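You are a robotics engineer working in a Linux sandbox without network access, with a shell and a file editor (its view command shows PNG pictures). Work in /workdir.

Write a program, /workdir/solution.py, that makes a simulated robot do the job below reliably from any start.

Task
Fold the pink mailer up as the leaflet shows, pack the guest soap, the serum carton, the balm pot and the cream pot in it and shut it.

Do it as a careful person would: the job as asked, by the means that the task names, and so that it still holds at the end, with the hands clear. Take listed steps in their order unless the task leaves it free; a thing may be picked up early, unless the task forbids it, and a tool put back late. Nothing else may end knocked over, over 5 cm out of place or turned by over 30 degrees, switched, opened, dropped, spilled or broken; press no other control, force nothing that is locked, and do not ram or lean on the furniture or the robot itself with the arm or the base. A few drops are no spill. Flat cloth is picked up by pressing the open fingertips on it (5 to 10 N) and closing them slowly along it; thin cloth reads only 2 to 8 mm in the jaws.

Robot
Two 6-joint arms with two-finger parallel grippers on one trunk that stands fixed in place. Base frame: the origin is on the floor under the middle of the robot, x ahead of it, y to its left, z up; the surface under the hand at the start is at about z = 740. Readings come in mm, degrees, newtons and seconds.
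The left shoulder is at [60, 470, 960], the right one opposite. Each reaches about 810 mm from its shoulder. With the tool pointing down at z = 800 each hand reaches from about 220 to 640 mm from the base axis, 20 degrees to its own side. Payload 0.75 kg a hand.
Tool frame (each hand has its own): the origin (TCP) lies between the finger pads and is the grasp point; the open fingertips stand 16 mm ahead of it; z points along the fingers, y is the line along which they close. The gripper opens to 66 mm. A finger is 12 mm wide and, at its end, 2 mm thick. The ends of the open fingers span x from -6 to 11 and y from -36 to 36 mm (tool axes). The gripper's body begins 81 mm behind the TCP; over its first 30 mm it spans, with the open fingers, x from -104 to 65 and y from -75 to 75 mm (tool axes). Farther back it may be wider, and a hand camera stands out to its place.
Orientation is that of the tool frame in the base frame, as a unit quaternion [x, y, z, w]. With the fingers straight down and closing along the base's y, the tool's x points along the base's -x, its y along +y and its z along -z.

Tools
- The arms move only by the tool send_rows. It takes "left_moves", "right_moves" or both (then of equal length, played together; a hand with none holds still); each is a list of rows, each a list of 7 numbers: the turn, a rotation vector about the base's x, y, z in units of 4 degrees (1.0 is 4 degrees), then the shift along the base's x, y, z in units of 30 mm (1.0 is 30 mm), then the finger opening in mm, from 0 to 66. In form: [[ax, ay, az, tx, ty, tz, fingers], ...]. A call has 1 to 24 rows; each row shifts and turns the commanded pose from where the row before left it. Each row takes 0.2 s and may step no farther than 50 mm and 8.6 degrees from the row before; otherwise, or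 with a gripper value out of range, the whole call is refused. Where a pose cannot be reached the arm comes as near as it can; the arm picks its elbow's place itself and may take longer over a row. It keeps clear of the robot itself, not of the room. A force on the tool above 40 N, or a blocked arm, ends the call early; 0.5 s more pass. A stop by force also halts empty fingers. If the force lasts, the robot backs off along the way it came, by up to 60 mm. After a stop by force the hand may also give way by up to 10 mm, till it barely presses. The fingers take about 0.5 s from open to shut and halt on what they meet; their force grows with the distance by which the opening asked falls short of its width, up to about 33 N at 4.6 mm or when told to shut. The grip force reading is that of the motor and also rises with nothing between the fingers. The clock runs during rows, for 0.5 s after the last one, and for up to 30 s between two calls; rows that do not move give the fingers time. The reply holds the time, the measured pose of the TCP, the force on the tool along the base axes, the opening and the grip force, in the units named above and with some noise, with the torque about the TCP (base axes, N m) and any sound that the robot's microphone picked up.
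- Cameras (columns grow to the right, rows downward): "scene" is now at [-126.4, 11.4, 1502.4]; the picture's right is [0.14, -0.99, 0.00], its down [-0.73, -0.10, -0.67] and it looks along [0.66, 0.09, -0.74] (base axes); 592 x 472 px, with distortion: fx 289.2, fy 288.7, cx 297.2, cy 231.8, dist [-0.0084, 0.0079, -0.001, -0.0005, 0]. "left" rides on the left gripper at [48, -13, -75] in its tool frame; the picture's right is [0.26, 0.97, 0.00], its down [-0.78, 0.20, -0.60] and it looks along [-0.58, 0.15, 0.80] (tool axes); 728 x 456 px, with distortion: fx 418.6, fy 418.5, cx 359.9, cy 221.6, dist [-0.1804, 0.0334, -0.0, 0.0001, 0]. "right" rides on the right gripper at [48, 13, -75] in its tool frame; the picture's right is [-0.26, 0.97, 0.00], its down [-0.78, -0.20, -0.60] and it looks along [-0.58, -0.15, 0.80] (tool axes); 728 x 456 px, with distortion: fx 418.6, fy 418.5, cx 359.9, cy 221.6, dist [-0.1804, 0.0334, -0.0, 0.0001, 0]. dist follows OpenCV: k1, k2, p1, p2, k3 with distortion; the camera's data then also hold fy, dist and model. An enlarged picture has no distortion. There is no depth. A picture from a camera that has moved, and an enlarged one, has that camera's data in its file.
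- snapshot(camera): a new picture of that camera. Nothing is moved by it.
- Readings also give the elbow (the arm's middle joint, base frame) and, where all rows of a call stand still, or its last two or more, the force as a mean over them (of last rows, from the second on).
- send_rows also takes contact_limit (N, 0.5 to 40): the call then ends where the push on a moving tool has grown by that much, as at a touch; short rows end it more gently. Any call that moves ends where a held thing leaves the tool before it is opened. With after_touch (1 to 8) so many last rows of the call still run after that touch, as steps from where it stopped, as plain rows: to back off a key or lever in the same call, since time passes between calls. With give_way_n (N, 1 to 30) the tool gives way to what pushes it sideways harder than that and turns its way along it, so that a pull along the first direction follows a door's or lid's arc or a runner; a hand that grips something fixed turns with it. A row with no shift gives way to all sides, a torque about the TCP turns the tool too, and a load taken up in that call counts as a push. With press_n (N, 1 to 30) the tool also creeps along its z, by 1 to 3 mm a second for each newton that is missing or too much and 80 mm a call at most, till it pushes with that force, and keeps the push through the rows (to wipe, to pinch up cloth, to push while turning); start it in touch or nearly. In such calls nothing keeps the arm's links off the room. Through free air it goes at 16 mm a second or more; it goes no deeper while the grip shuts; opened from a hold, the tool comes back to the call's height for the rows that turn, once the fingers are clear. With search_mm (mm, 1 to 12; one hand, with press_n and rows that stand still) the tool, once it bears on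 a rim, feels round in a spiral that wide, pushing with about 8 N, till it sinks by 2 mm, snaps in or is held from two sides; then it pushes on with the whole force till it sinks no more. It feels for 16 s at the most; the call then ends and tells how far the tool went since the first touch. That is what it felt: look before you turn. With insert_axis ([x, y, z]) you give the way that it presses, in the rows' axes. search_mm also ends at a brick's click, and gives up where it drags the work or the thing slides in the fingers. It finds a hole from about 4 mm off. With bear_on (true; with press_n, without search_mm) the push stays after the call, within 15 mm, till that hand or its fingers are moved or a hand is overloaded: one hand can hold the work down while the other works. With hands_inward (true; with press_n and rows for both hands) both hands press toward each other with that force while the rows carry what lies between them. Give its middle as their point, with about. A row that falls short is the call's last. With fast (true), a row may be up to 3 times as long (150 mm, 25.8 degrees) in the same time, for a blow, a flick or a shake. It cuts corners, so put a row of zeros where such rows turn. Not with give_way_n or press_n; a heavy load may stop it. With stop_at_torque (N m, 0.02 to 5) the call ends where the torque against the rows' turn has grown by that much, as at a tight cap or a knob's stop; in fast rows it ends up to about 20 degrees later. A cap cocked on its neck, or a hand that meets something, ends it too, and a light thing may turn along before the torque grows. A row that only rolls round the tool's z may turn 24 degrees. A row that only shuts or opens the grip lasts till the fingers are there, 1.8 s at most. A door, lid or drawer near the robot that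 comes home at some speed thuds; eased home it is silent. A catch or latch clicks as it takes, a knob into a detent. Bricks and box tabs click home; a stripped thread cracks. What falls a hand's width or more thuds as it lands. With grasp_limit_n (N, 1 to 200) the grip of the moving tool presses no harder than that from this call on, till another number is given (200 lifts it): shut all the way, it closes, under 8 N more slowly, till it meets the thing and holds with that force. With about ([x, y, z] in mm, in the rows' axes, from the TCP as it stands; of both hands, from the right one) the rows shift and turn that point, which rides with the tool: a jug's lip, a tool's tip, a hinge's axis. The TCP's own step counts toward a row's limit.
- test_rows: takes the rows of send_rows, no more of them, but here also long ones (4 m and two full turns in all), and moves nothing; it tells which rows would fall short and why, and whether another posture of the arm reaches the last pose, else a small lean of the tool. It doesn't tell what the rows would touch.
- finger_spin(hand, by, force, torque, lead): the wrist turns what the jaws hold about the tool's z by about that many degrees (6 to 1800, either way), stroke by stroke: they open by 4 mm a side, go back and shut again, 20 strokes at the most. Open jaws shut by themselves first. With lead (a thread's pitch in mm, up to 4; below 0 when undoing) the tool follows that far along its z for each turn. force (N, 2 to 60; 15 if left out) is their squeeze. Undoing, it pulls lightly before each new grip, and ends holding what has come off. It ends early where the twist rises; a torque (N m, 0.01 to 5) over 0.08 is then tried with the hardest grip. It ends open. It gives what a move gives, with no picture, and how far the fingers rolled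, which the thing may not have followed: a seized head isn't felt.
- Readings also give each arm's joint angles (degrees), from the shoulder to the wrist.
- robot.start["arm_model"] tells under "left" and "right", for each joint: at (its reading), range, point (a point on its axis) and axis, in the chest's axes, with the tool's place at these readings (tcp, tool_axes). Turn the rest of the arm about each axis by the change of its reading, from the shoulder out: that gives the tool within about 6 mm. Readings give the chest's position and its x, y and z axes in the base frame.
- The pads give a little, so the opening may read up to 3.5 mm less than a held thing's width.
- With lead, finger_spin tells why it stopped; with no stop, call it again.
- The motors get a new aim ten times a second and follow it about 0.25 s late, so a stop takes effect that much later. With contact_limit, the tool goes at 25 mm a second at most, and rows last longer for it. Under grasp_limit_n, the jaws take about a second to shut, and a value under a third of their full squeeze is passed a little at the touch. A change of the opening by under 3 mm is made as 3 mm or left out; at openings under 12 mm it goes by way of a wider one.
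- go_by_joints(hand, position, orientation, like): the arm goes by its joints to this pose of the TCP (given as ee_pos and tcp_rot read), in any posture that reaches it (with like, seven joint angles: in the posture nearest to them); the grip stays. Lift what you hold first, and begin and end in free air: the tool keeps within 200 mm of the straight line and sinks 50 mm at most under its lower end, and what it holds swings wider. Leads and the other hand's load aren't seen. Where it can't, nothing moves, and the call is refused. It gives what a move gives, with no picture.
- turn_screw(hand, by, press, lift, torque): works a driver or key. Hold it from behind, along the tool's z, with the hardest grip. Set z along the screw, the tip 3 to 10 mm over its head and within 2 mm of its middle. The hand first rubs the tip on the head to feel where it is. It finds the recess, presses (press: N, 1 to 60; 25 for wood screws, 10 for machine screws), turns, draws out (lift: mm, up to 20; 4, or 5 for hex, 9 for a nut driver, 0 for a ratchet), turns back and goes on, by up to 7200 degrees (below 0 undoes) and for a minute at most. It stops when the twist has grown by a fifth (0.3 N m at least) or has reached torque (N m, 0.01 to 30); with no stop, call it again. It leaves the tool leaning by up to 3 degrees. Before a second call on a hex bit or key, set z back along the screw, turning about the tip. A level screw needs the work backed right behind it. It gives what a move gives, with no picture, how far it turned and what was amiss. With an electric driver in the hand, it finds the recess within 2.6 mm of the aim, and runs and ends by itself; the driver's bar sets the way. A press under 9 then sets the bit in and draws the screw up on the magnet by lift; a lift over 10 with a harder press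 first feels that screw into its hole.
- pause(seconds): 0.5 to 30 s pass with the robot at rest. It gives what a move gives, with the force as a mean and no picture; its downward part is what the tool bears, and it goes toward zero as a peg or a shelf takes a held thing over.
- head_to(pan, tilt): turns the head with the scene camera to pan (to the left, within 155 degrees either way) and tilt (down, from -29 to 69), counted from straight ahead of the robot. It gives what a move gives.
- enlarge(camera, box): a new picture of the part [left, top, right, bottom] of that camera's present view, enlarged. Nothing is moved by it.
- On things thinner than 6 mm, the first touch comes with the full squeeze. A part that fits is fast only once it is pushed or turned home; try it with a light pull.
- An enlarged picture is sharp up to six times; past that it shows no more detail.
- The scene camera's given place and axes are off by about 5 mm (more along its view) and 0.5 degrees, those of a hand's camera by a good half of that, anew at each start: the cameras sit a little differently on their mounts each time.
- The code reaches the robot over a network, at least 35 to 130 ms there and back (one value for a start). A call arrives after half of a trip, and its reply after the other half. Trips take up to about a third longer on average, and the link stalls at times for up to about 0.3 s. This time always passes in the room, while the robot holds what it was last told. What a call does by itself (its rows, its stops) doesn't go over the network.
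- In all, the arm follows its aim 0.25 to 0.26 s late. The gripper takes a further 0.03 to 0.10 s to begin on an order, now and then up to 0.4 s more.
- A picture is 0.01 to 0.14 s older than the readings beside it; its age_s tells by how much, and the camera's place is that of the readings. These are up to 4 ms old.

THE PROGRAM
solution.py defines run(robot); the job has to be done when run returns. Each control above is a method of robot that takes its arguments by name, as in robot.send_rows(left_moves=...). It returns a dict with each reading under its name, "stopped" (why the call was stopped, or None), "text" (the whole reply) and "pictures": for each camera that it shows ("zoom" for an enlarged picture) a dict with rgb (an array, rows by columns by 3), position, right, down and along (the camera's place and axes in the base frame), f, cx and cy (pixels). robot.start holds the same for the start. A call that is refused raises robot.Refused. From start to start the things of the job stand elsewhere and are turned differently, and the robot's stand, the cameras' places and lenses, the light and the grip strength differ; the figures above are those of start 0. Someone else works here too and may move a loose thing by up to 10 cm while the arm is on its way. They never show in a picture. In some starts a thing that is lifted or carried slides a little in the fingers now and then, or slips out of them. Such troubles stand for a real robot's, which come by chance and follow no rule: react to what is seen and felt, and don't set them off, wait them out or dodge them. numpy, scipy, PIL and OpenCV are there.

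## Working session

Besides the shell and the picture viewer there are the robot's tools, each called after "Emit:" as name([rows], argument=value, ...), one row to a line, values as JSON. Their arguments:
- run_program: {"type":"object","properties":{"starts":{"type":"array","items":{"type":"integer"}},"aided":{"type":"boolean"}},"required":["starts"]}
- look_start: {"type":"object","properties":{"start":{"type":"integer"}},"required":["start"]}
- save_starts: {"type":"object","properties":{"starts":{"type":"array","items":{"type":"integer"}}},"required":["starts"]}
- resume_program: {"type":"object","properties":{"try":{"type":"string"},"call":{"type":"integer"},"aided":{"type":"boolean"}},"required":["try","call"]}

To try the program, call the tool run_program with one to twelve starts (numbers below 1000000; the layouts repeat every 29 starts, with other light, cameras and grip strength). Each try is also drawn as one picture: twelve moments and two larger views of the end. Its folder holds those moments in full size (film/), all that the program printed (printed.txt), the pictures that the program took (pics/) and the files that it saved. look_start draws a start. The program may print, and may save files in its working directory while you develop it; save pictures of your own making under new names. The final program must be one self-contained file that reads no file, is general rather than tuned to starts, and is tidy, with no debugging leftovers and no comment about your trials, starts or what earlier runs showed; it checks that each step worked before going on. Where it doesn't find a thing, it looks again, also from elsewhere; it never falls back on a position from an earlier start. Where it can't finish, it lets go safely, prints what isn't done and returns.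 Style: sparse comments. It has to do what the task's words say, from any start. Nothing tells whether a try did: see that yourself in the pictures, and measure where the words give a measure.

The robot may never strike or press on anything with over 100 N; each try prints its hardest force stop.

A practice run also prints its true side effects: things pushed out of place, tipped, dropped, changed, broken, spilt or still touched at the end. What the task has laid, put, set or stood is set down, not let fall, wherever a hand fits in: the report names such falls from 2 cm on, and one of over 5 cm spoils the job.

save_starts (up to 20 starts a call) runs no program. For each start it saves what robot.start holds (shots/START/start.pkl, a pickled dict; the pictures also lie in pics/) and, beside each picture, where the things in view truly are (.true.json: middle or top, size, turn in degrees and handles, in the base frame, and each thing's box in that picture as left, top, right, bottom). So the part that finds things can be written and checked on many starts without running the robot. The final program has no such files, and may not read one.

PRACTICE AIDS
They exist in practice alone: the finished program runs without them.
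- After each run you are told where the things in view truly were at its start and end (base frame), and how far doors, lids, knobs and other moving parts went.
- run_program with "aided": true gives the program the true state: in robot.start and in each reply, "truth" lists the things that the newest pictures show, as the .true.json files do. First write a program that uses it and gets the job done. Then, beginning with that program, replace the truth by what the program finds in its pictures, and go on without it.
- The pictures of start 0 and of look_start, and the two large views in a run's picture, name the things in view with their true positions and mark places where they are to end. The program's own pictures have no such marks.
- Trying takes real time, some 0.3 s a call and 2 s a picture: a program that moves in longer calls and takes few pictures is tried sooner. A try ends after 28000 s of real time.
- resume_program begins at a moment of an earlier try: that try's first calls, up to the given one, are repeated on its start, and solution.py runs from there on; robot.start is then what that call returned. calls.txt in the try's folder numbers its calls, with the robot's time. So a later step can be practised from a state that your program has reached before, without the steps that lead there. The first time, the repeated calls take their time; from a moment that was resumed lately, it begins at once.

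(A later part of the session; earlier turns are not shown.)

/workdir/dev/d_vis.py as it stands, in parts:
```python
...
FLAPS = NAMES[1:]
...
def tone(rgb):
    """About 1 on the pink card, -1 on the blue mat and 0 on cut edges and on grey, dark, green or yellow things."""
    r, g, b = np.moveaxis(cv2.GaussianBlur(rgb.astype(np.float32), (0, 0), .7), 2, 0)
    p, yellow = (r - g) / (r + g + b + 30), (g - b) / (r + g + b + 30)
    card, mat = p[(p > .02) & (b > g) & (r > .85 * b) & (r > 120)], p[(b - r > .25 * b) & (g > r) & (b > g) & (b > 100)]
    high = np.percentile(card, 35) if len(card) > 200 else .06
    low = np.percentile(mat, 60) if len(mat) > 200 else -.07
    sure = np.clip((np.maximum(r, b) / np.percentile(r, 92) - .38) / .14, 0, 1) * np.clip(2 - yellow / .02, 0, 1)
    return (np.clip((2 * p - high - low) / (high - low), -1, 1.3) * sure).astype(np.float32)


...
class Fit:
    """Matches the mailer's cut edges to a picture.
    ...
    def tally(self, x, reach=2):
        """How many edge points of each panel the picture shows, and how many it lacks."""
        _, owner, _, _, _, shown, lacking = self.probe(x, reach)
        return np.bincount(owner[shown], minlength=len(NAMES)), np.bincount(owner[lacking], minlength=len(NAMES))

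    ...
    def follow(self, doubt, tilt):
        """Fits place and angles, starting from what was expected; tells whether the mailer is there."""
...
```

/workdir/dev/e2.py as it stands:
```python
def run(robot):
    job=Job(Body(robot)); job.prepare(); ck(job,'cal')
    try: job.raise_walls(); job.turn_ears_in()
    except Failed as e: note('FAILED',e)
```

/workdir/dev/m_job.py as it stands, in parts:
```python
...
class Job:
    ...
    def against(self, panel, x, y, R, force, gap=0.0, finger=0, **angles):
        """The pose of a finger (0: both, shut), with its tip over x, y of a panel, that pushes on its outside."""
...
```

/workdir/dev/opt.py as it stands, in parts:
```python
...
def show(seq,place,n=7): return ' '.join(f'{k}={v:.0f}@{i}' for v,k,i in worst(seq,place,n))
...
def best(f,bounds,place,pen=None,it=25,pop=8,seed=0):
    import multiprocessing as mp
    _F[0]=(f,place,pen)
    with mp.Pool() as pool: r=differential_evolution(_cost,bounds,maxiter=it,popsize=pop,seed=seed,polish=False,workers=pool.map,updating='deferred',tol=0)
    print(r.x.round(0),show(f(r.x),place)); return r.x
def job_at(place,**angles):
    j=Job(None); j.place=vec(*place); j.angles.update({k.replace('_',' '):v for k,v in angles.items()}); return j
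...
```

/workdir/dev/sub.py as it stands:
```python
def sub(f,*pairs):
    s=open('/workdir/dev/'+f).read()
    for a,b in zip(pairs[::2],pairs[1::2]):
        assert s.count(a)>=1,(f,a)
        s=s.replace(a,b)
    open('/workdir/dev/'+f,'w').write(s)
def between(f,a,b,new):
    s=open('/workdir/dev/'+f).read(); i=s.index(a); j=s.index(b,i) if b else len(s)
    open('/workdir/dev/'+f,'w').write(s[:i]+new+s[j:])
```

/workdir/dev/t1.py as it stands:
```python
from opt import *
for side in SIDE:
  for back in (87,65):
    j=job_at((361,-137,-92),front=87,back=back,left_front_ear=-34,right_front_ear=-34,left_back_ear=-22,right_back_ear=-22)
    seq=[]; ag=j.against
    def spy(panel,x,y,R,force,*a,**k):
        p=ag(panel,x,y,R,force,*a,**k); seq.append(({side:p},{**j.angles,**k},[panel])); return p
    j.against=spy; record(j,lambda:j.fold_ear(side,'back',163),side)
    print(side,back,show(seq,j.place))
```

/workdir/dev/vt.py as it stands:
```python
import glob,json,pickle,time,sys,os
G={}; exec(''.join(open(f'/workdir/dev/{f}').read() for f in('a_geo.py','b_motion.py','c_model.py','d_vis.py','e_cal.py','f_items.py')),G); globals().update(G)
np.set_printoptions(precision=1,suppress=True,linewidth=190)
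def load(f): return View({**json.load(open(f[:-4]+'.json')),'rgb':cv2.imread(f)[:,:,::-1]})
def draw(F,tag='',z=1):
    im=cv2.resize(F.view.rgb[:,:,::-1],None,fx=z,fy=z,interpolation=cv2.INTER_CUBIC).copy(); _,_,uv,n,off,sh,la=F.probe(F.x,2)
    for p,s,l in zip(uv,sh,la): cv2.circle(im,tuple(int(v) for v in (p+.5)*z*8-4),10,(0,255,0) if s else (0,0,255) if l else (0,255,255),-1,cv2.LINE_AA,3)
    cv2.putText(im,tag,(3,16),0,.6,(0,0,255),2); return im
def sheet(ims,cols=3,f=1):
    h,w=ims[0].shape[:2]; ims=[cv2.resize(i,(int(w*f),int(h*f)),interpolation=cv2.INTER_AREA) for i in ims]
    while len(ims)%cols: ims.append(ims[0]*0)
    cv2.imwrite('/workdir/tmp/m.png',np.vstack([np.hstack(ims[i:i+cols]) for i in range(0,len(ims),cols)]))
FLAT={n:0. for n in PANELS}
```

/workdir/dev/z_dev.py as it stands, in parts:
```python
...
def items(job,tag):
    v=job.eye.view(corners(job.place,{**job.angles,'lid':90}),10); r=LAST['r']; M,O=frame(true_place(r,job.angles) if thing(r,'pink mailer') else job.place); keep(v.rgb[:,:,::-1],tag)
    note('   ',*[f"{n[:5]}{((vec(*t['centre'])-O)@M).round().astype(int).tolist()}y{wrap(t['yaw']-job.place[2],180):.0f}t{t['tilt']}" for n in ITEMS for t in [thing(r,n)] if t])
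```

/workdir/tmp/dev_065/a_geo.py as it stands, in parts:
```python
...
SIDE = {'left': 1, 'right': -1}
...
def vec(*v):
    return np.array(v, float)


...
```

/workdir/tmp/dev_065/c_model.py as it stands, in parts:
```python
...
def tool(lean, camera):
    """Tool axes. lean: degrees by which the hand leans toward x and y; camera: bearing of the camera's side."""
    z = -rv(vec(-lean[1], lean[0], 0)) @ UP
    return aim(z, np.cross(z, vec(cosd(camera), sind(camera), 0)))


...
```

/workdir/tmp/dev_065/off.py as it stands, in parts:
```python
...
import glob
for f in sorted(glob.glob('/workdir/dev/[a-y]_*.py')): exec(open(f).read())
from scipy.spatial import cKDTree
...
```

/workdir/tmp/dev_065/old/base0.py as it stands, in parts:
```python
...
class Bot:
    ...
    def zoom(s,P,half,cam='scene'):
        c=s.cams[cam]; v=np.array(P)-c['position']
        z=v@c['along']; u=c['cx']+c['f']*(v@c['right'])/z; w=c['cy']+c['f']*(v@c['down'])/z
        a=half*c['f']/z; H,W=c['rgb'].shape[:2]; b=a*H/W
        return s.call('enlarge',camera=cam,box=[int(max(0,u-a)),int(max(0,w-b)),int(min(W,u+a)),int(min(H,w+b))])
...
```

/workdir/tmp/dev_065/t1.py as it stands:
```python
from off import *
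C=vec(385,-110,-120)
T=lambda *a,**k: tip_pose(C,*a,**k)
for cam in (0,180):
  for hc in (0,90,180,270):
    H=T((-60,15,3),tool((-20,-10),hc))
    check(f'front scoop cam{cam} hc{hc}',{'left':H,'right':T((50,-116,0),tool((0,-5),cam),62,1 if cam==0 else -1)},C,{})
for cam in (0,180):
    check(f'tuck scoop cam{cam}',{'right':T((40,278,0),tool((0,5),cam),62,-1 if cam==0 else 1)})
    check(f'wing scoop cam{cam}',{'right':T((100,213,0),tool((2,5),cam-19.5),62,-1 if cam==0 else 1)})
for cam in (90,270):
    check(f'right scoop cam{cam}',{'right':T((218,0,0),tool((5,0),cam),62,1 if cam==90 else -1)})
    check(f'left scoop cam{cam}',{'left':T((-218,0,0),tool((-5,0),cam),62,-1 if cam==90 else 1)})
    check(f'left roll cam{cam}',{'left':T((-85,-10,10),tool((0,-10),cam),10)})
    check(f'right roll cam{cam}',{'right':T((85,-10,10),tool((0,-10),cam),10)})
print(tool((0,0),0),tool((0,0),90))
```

```bash
cd /workdir/dev && sed -i "s|^for f in sorted(glob.glob('/workdir/dev/\[a-y\]_\*.py')): exec(open(f).read())|exec(''.join(open(f).read() for f in sorted(glob.glob('/workdir/dev/[a-y]_*.py')))); note=ck=lambda *a,**k:None|" off.py; python3 t1.py; grep -H "fr=3/16\|fr=10/22\|fr=5/13\|fr=11/21" ../runs/067*/out.txt | cut -c1-120; cat mont.py
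```

```text
left 87 l.rail/left wing=-0@8 l.d405/left wing=11@0 l.cube/left wing=12@19 lslack=14@0 l.f+/back=16@19 l.f+/lid=18@19 lq5=19@24
left 65 l.rail/left wing=-1@2 l.d405/left wing=-1@0 lslack=1@0 lW=13@0 l.f+/back=16@19 ltable=18@0 l.rail/lid=18@0
right 87 r.rail/right wing=6@10 r.d405/right wing=9@0 r.cube/right wing=15@19 r.f-/back=16@19 r.f-/lid=18@19 rslack=20@0 r.rail/tuck=22@19
right 65 rtable=-1@0 r.rail/right wing=1@1 r.d405/right wing=7@0 r.f+/back=16@19 r.rail/right inner=17@1 rslack=17@0 r.rail/right back ear=18@0
../runs/067_start10/out.txt:118 expect [ 386 -110 -119] e[-0.7 -0.8 -0. ] 159-1 fr=3/16 r:m[ 0 -1  0]F[-3 -2 12]g0
../runs/067_start10/out.txt:126 expect [ 385 -109 -121] e[-0.4 -0.6 -0. ] 142-3 fr=10/22 r:m[ 1 -3  0]F[-2 -2 15]g0
../runs/067_start26/out.txt:115 expect [ 383 -107 -120] e[0.  1.7 0. ] 156-4 fr=5/13 r:m[1 0 0]F[ 3 -1 17]g0
../runs/067_start26/out.txt:126 expect [ 382 -106 -121] e[0.4 1.7 0.1] 139-6 fr=11/21 r:m[ 1 -2  0]F[ 5 -2 17]g0
import cv2, numpy as np, sys, glob, os
def mont(files,out,cols=3,w=592):
    ims=[]
    for f in files:
        im=cv2.imread(f); h=int(w*0.8)
        s=min(w/im.shape[1],h/im.shape[0]); im=cv2.resize(im,None,fx=s,fy=s,interpolation=cv2.INTER_AREA if s<1 else cv2.INTER_CUBIC)
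        c=np.zeros((h,w,3),np.uint8); c[:im.shape[0],:im.shape[1]]=im[:h,:w]
        cv2.putText(c,os.path.basename(f)[:-4],(4,18),0,0.6,(0,0,255),2); ims.append(c)
    while len(ims)%cols: ims.append(np.zeros_like(ims[0]))
    cv2.imwrite(out,np.vstack([np.hstack(ims[i:i+cols]) for i in range(0,len(ims),cols)]))
if __name__=='__main__':
    d=sorted(glob.glob('/workdir/runs/%s*'%sys.argv[1]))[-1]
    cols=int(sys.argv[2]); w=int(sys.argv[3]); fs=[]
    for p in sys.argv[4:]: fs+=sorted(glob.glob(f'{d}/pics/{p}.png')+glob.glob(f'{d}/{p}.png'))
    print(len(fs)); mont(fs,'/workdir/tmp/m.png',cols,w)
```

```bash
cd /workdir && python3 dev/mont.py 067_start10 3 592 'v/118*' 'v/126*' 'v/1[45]*expect'
```

```text
3
```

View /workdir/tmp/m.png

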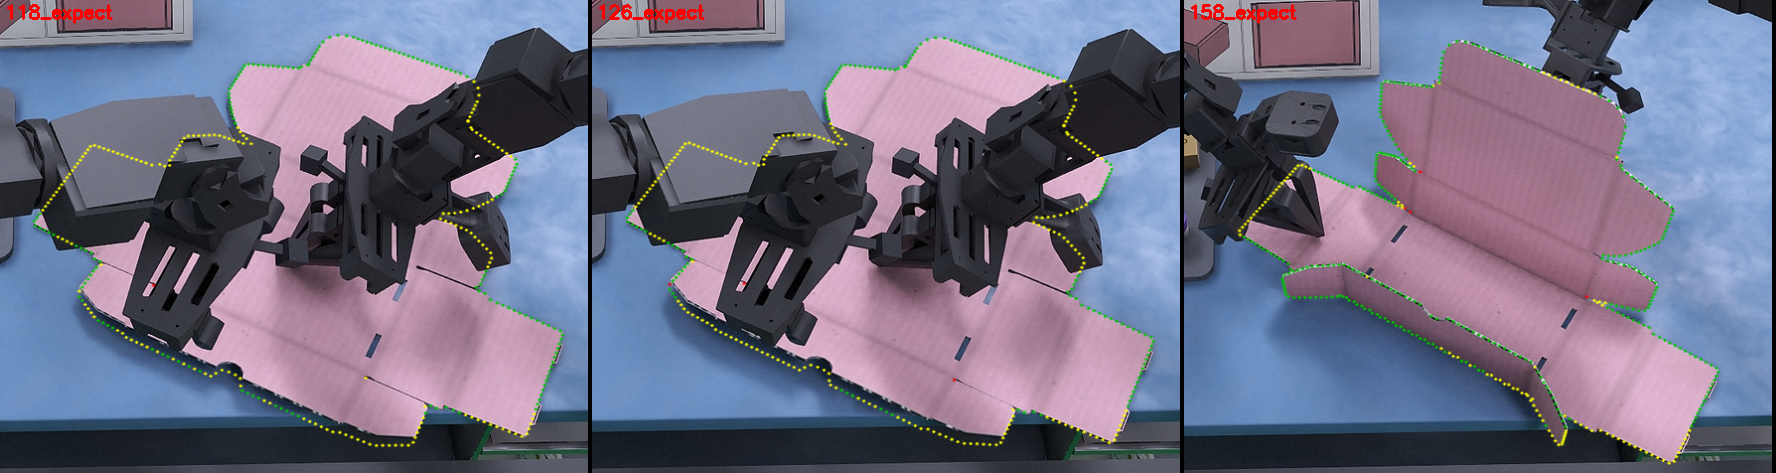

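```bash
cd /workdir/dev && python3 - <<'E'
from sub import *
sub('d_vis.py','''    sure = np.clip((np.maximum(r, b) / np.percentile(r, 92) - .38) / .14, 0, 1) * np.clip(2 - yellow / .02, 0, 1)
    return (np.clip((2 * p - high - low) / (high - low), -1, 1.3) * sure).astype(np.float32)''','''    lit = np.clip((r / np.percentile(r, 92) - .36) / .14, 0, 1)
    return (np.clip((2 * p - high - low) / (high - low), -1, 1.3 * lit) * np.clip(2 - yellow / .02, 0, 1)).astype(np.float32)''')
E
cat > v12.py <<'E'
# replays logged locates offline: v12.py 'run glob' [call numbers to draw]
from vt import *
import multiprocessing as mp
def one(f):
    d=pickle.load(open(f,'rb')); run=os.path.dirname(os.path.dirname(f))
    if 'file' not in d:
        for j in glob.glob(run+'/pics/*zoom.json'):
            m=json.load(open(j))
            if abs(m['cx']-d['picture']['cx'])+abs(m['cy']-d['picture']['cy'])+abs(m['f']-d['picture']['f'])+abs(m['age_s']-d['picture']['age_s'])<1e-6: d['file']=j[:-5]+'.png'
        pickle.dump(d,open(f,'wb'))
    if 'file' not in d: return None
    v=load(d['file']); v.R,v.t=d['R'],d['t']; A=d['angles']; F=Fit(v,d['place'],A); t0=time.time()
    ok=F.follow({n:0 if n in d['fixed'] else 10 if n in d['loose'] else 2 if a else .7 for n,a in A.items()},d.get('tilt',0)); sh,la=F.tally(F.x)
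    bad=[f"{n}:{F.x[10+i]:.0f}/{d['truth'][n]:.0f}~{F.spread[10+i]:.0f}" for i,n in enumerate(FLAPS) if n in d['truth'] and abs(F.x[10+i]-d['truth'][n])>(2.5 if n in d['loose'] else 4.5)]
    tag=run[-11:].replace('start','')+'/'+f[-7:-4]; dp=F.x[6:9]-d['found'][0]
    return tag,(f"{tag} {ok} {sh.sum()}-{la.sum()} {dp} "+' '.join(bad) if bad or not ok or np.abs(dp).max()>1.5 else None),draw(F,tag) if f[-7:-4] in sys.argv[2:] else None,time.time()-t0
fs=[f for f in sorted(glob.glob(f'/workdir/runs/{sys.argv[1]}/v/*.pkl')) if int(f[-7:-4])>62 and (len(sys.argv)<3 or f[-7:-4] in sys.argv[2:])]
with mp.Pool(2) as p: R=[r for r in p.map(one,fs) if r]
print(len(R),'max t',max(r[3] for r in R)); [print(r[1]) for r in R if r[1]]
if len(sys.argv)>2: sheet([r[2] for r in R])
E
export OMP_NUM_THREADS=1; python3 v12.py '067*'
cat > t2.py <<'E'
from opt import *
import sys
for side in SIDE:
  k=SIDE[side]; place=vec(362,-137,-92); name=side+' back ear'
  def f(x,walls=(87,)):
    seq=[]
    for w in walls:
      j=job_at(place,front=87,back=w,left_front_ear=-34,right_front_ear=-34,left_back_ear=-22,right_back_ear=-22)
      for a in (-40,-15,10,35,60,90,120,145,163):
        t=np.clip((a-20)/140,0,1); A={'back':w+np.interp(a,(-22,-7,60,120,163),(0,5,3,-8,62-w)),name:a}
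        R=tool((-k*(x[3]+x[4]*t),x[5]+x[6]*t),90+k*(x[7]+x[8]*t))
        seq.append(({side:j.against(name,-k*(90+x[0]+x[1]*t),x[2],R,0,**A)},{**j.angles,**A},[name]))
    return seq
  print(side,'now',show(f([42,-6,86,42-4*k,-11,-6,-20,32,0]),place))
  x=best(f,[(36,48),(-10,0),(76,98),(25,62),(-30,5),(-25,5),(-30,10),(-10,70),(-30,30)],place,it=30,pop=7)
  print('   65:',show(f(x,(65,)),place))
E
python3 t2.py
```

```text
118 max t 0.8855342864990234
/067_0/084 True 260-1 [0. 0. 0.] front:-0/9~1
/067_1/177 True 283-4 [ 0. -0.  0.] left wing:21/29~1
/067_1/184 True 266-3 [ 0. -0.  0.] left wing:23/29~2
left now l.rail/left wing=-0@4 l.d405/left wing=11@0 lslack=14@0 l.f+/left wing=15@1 l.f+/back=16@8 lq5=19@5 l.f+/lid=22@8
[ 48.  -4.  94.  53.   0. -17.  -6.  26.   4.] lslack=17@0 l.f-/back=18@8 l.rail/left wing=18@0 l.f+/lid=20@8 lq5=21@8 l.d405/front=22@8 l.rail/left inner=22@4
   65: ltable=-5@0 l.rail/left wing=1@0 lslack=11@0 l.rail/left inner=14@0 l.f-/back=18@8 l.f+/lid=20@8 lq5=21@8
right now r.rail/right wing=7@4 r.d405/right wing=9@0 r.f-/back=16@8 rslack=19@0 r.f-/lid=22@8 r.f-/right wing=23@8 rq5=27@8
[ 48.  -1.  91.  53.  -1.  -9. -10.  25.  21.] r.f-/back=19@8 r.f-/lid=21@8 r.rail/right inner=23@4 r.rail/right wing=23@4 r.f+/right wing=24@8 rtable=24@0 r.rail/right outer=24@8
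   65: rtable=-0@0 r.rail/right wing=2@0 r.rail/right inner=19@0 r.f-/back=19@8 r.f-/lid=21@8 r.f+/right wing=24@8 r.rail/right outer=24@8
```

```bash
cd /workdir/dev && wc -l *.py *.sh && cat a_geo.py b_motion.py
```

```text
   134 a_geo.py
   184 b_motion.py
    66 c_model.py
    18 cam.py
   288 d_vis.py
    17 data24.py
    64 dry.py
    14 e1.py
     4 e2.py
    85 e_cal.py
    67 f_items.py
   518 m_job.py
    15 mont.py
    87 n_plan.py
    52 off.py
    90 opt.py
    17 plot.py
     9 sub.py
     9 t1.py
    16 t2.py
     7 v1.py
    18 v10.py
    12 v11.py
    20 v12.py
    18 v2.py
    10 v3.py
     7 v4.py
    24 v5.py
    15 v6.py
    17 v7.py
     8 v8.py
    17 v9.py
    13 vt.py
    69 z_dev.py
     3 l.sh
     2 mk.sh
     2 o.sh
     5 r.sh
  2021 total
import re

import numpy as np
import cv2
from scipy.optimize import least_squares
from scipy.spatial.transform import Rotation

TABLE = 740.0
SIDE = {'left': 1, 'right': -1}
DOWN = np.array([[-1., 0, 0], [0, 1, 0], [0, 0, -1]])
UP = np.array([0., 0, 1])


class Failed(Exception):
    pass


def vec(*v):
    return np.array(v, float)


def unit(v):
    return np.asarray(v, float) / np.linalg.norm(v)


def sind(a):
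    return np.sin(np.radians(a))


def cosd(a):
    return np.cos(np.radians(a))


def atand(y, x):
    return np.degrees(np.arctan2(y, x))


def wrap(a, period=360):
    return (a + period / 2) % period - period / 2


def rv(v):
    return cv2.Rodrigues(np.radians(np.asarray(v, float)))[0]


def logr(R):
    return np.degrees(Rotation.from_matrix(R).as_rotvec())


def rx(a):
    c, s = cosd(a), sind(a)
    return np.array([[1, 0, 0], [0, c, -s], [0, s, c]])


def ry(a):
    c, s = cosd(a), sind(a)
    return np.array([[c, 0, s], [0, 1, 0], [-s, 0, c]])


def rz(a):
    c, s = cosd(a), sind(a)
    return np.array([[c, -s, 0], [s, c, 0], [0, 0, 1]])


def aim(z, y):
    """Tool axes with the fingers along z, closing as nearly along y as they can."""
    z = unit(z)
    y = unit(np.asarray(y, float) - z * np.dot(y, z))
    return np.stack([np.cross(y, z), y, z], 1)


# ---------------------------------------------------------------- kinematics

LIMITS = np.array([[-175, 175], [-104, 70], [2, 178], [-175, 175], [-105, 126], [-175, 175]], float)
UPPER, FORE, HAND, CRANK = 305.85, 300.0, 199.7, 11.227


def shoulder(side):
    return vec(60, 470 * SIDE[side], 960)


def chain(side, q):
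    """TCP, tool axes, and a point and the direction of each joint's axis."""
    S, R1 = shoulder(side), rz(q[0])
    R2 = R1 @ ry(q[1])
    R3 = R2 @ ry(q[2])
    R4 = R3 @ rz(q[3])
    R = R4 @ ry(q[4]) @ rz(q[5])
    E = S + R2 @ vec(59.55, 0, 300)
    W = E + FORE * R3[:, 2]
    return (W + HAND * R[:, 2], R, np.array([S, S, E, W, W, W]),
            np.array([UP, R1[:, 1], R1[:, 1], R3[:, 2], R4[:, 1], R[:, 2]]))


def fk(side, q):
    return chain(side, q)[:2]


def postures(side, p, R):
    W = p - HAND * R[:, 2] - shoulder(side)
    d = np.linalg.norm(W)
    if not 60 < d < UPPER + FORE - 1:
        return []
    q1 = atand(W[1], W[0])
    lift = np.degrees(np.arccos((UPPER ** 2 + d * d - FORE ** 2) / (2 * UPPER * d)))
    q2 = atand(np.hypot(W[0], W[1]), W[2]) - lift - CRANK
    q3 = np.degrees(np.arccos((d * d - UPPER ** 2 - FORE ** 2) / (2 * UPPER * FORE))) + CRANK
    M = (rz(q1) @ ry(q2 + q3)).T @ R
    q5 = np.degrees(np.arccos(np.clip(M[2, 2], -1, 1)))
    return [vec(q1, q2, q3, atand(s * M[1, 2], s * M[0, 2]), s * q5, atand(s * M[2, 1], -s * M[2, 0]))
            for s in (1, -1)]


def slack(q):
    return np.minimum(q - LIMITS[:, 0], LIMITS[:, 1] - q).min()


def ik(side, p, R, like=None):
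    found = postures(side, p, R)
    if not found:
        return None
    if like is None:
        return found[0]
    return min((like + wrap(q - like) for q in found), key=lambda q: np.abs(q - like).sum())


def gravity(side, q):
    p, R, P, A = chain(side, q)
    S, E, W = P[0], P[2], P[3]
    centres = np.array([S + .68 * (E - S), E + .35 * (W - E), E + .83 * (W - E), W + 45 * R[:, 2],
                        p + R @ vec(-22, 0, -105)])
    carried = np.triu(np.ones((6, 6)))[:, 1:] * vec(.83, .30, .37, .12, .59)
    arm = carried @ centres - carried.sum(1)[:, None] * P
    return 9.81e-3 * (A[:, 1] * arm[:, 0] - A[:, 0] * arm[:, 1])


# ---------------------------------------------------------------- motion

STIFFNESS = vec(1.3, 4.6, 3.96, 1.2, 1.7, 1e3)
PLAY = vec(.29, 0, 0, .08, .09, .3)
PLAY_PER_LOAD = vec(.13, .105, .145, .35, .25, 0)
SAG = vec(0, -.18, -.18, -.7, -.45, 0)


class Pose:
    """A true pose of the TCP, the finger opening and the force that the tool is to exert."""

    def __init__(self, p, R, gap=0.0, force=(0, 0, 0)):
        self.p, self.R, self.gap, self.force = np.array(p, float), R, gap, np.array(force, float)

    def but(self, shift=(0, 0, 0), gap=None, force=None):
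        return Pose(self.p + shift, self.R, self.gap if gap is None else gap,
                    self.force if force is None else force)

    def toward(self, other, t):
        return Pose(self.p + t * (other.p - self.p), rv(t * logr(other.R @ self.R.T)) @ self.R,
                    self.gap + t * (other.gap - self.gap), self.force + t * (other.force - self.force))


class Arm:
    """Turns true poses into rows, allowing for the joints' offsets, sag, play and give."""

    def __init__(self, side, reply):
        self.side = side
        self.offset, self.base, self.mount = np.zeros(6), np.zeros(3), np.zeros(6)
        self.read(reply)
        self.resync()

    def read(self, reply):
        s = self.side
        self.read_pose = (vec(*reply[s + '_ee_pos']), Rotation.from_quat(reply[s + '_tcp_rot']).as_matrix())
        q = np.delete(reply[s + '_joint angles'], 2) * vec(-SIDE[s], 1, 1, -SIDE[s], 1, -SIDE[s])
        fine = ik(s, *self.read_pose, like=q)
        self.q = fine if fine is not None and np.abs(fine - q).max() < 1 else q
        self.gap = reply[s + '_finger_gap']
        self.felt = vec(*reply[s + '_ft_force'])

    def resync(self, command=None):
        self.command = command or self.read_pose
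        self.goal = Pose(*self.pose(), gap=float(np.clip(self.gap, 0, 66)))
        self.want, self.target = self.q.copy(), self.q.copy()
        self.way, self.bias = np.zeros(6), np.zeros(6)

    def pose(self, q=None):
        p, R = fk(self.side, (self.q if q is None else q) + self.offset)
        return p + self.base, R

    def joints(self, goal, like=None):
        q = ik(self.side, goal.p - self.base, goal.R, like)
        if q is None or slack(q - self.offset) < 0:
            raise Failed('the %s arm cannot reach %s' % (self.side, goal.p.round()))
        return q - self.offset

    def miss(self):
        return self.pose()[0] - self.goal.p

    def row(self, goal):
        q = self.joints(goal, self.target + self.offset)
        p, _, P, A = chain(self.side, q + self.offset)
        moved, self.target = q - self.target, q
        weight, push = gravity(self.side, q + self.offset), np.cross(A, p - P) @ goal.force / 1000
        want = self.target + push / STIFFNESS
        strained = want - self.want - moved
        self.way = np.clip(self.way + np.where(np.abs(moved) > .05, moved, moved + strained) / .04, -1, 1)
        self.want = want
        play = PLAY + PLAY_PER_LOAD * np.abs(weight - push)
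        p, R = fk(self.side, want + self.bias + SAG * weight + play * self.way)
        shift, turn = p - self.command[0], logr(R @ self.command[1].T)
        part = min(1, 49 / (np.linalg.norm(shift) + 1e-9), 8.5 / (np.linalg.norm(turn) + 1e-9))
        self.command = (self.command[0] + part * shift, rv(part * turn) @ self.command[1])
        self.goal = goal
        return [*(part * turn / 4), *(part * shift / 30), float(np.clip(goal.gap, 0, 66))]

    def learn(self, gain=.3):
        """The robot's commanded pose drifts; a rest in free air shows where to."""
        (p, R), (p0, R0) = self.read_pose, fk(self.side, self.target + self.bias)
        self.command = (self.command[0] + gain * (p - p0), rv(gain * logr(R @ R0.T)) @ self.command[1])

    def trim(self):
        short = self.target - self.q
        self.bias += short * np.where(short * self.way > 0, .9, .4)
        self.want = self.want - short * (np.abs(short) > .06)


class Body:
    laden = False

    def __init__(self, robot):
        self.robot = robot
        self.reply = robot.start
        self.arms = {s: Arm(s, robot.start) for s in SIDE}

    def call(self, name, **args):
        reply = getattr(self.robot, name)(**args)
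        if 'left_ee_pos' in reply:
            self.reply = reply
            for arm in self.arms.values():
                arm.read(reply)
        return reply

    def look(self, camera, box=None):
        if box is None:
            return self.call('snapshot', camera=camera)['pictures'][camera]
        return self.call('enlarge', camera=camera, box=[int(b) for b in box])['pictures']['zoom']

    def play(self, tracks, **options):
        """Sends dense poses, one to a row."""
        count = max(len(t) for t in tracks.values())
        for first in range(0, count, 24):
            rows, commands = {s: [] for s in tracks}, []
            for i in range(first, min(count, first + 24)):
                for s, t in tracks.items():
                    rows[s].append(self.arms[s].row(t[min(i, len(t) - 1)]))
                commands.append({s: arm.command for s, arm in self.arms.items()})
            while commands:
                reply = self.call('send_rows', **{s + '_moves': r for s, r in rows.items()}, **options)
                trouble = reply['stopped'] or next((l for l in reply['text'].split('\n') if 'out of reach' in l), None)
                if not trouble:
                    break
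                row = re.search(r'row (\d+)', trouble)
                done = min(int(row[1]), len(commands)) if row else len(commands)
                if 'held thing' not in trouble or self.laden:
                    for arm in self.arms.values():
                        arm.resync()
                    raise Failed(trouble)
                for s, command in commands[done - 1].items():
                    self.command(s, *command)
                rows, commands = {s: r[done:] for s, r in rows.items()}, commands[done:]

    def command(self, side, p, R):
        self.call('go_by_joints', hand=side, position=p.tolist(), orientation=Rotation.from_matrix(R).as_quat().tolist())

    def go(self, paths, step=25, turn=6, rest=0, **options):
        """Straight lines through the poses; the hands keep time with each other."""
        if not paths:
            return
        paths = {s: [self.arms[s].goal] + (p if isinstance(p, list) else [p]) for s, p in paths.items()}
        tracks = {s: [] for s in paths}
        for i in range(1, max(len(p) for p in paths.values())):
            legs = {s: (p[min(i - 1, len(p) - 1)], p[min(i, len(p) - 1)]) for s, p in paths.items()}
            n = max(max(1, np.linalg.norm(b.p - a.p) / step, np.linalg.norm(logr(b.R @ a.R.T)) / turn,
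                        np.linalg.norm(b.force - a.force) / 5) for a, b in legs.values())
            n = int(np.ceil(n - 1e-6))
            for s, (a, b) in legs.items():
                tracks[s] += [a.toward(b, (k + 1) / n) for k in range(n)]
        self.play({s: t + t[-1:] * rest for s, t in tracks.items()}, **options)

    def swing(self, goals):
        """Joint by joint through free air."""
        ends = {s: (self.arms[s].target, self.arms[s].joints(g)) for s, g in goals.items()}
        n = 1
        while True:
            tracks = {s: [Pose(*self.arms[s].pose(a + (b - a) * k / n), goals[s].gap) for k in range(n + 1)]
                      for s, (a, b) in ends.items()}
            if all(np.linalg.norm(v.p - u.p) < 36 and np.linalg.norm(logr(v.R @ u.R.T)) < 7.5
                   for t in tracks.values() for u, v in zip(t, t[1:])):
                break
            n += 1 + n // 8
        for s in goals:
            self.arms[s].bias[:] = 0
        self.play({s: t[1:] + t[-1:] for s, t in tracks.items()})
        for s in goals:
            self.arms[s].learn()

    def settle(self, *sides, within=1.1, tries=3):
        """Trims out what the hands still miss in free air."""
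        for _ in range(tries):
            off = [self.arms[s] for s in sides if np.linalg.norm(self.arms[s].miss()) > within]
            if not off:
                break
            for arm in off:
                arm.trim()
            self.play({arm.side: [arm.goal] * 2 for arm in off})

    def home(self, side, pose):
        """Goes there by an absolute command, so that the commanded pose is known from now on."""
        self.command(side, pose.p, pose.R)
        self.arms[side].resync((pose.p, pose.R))
```

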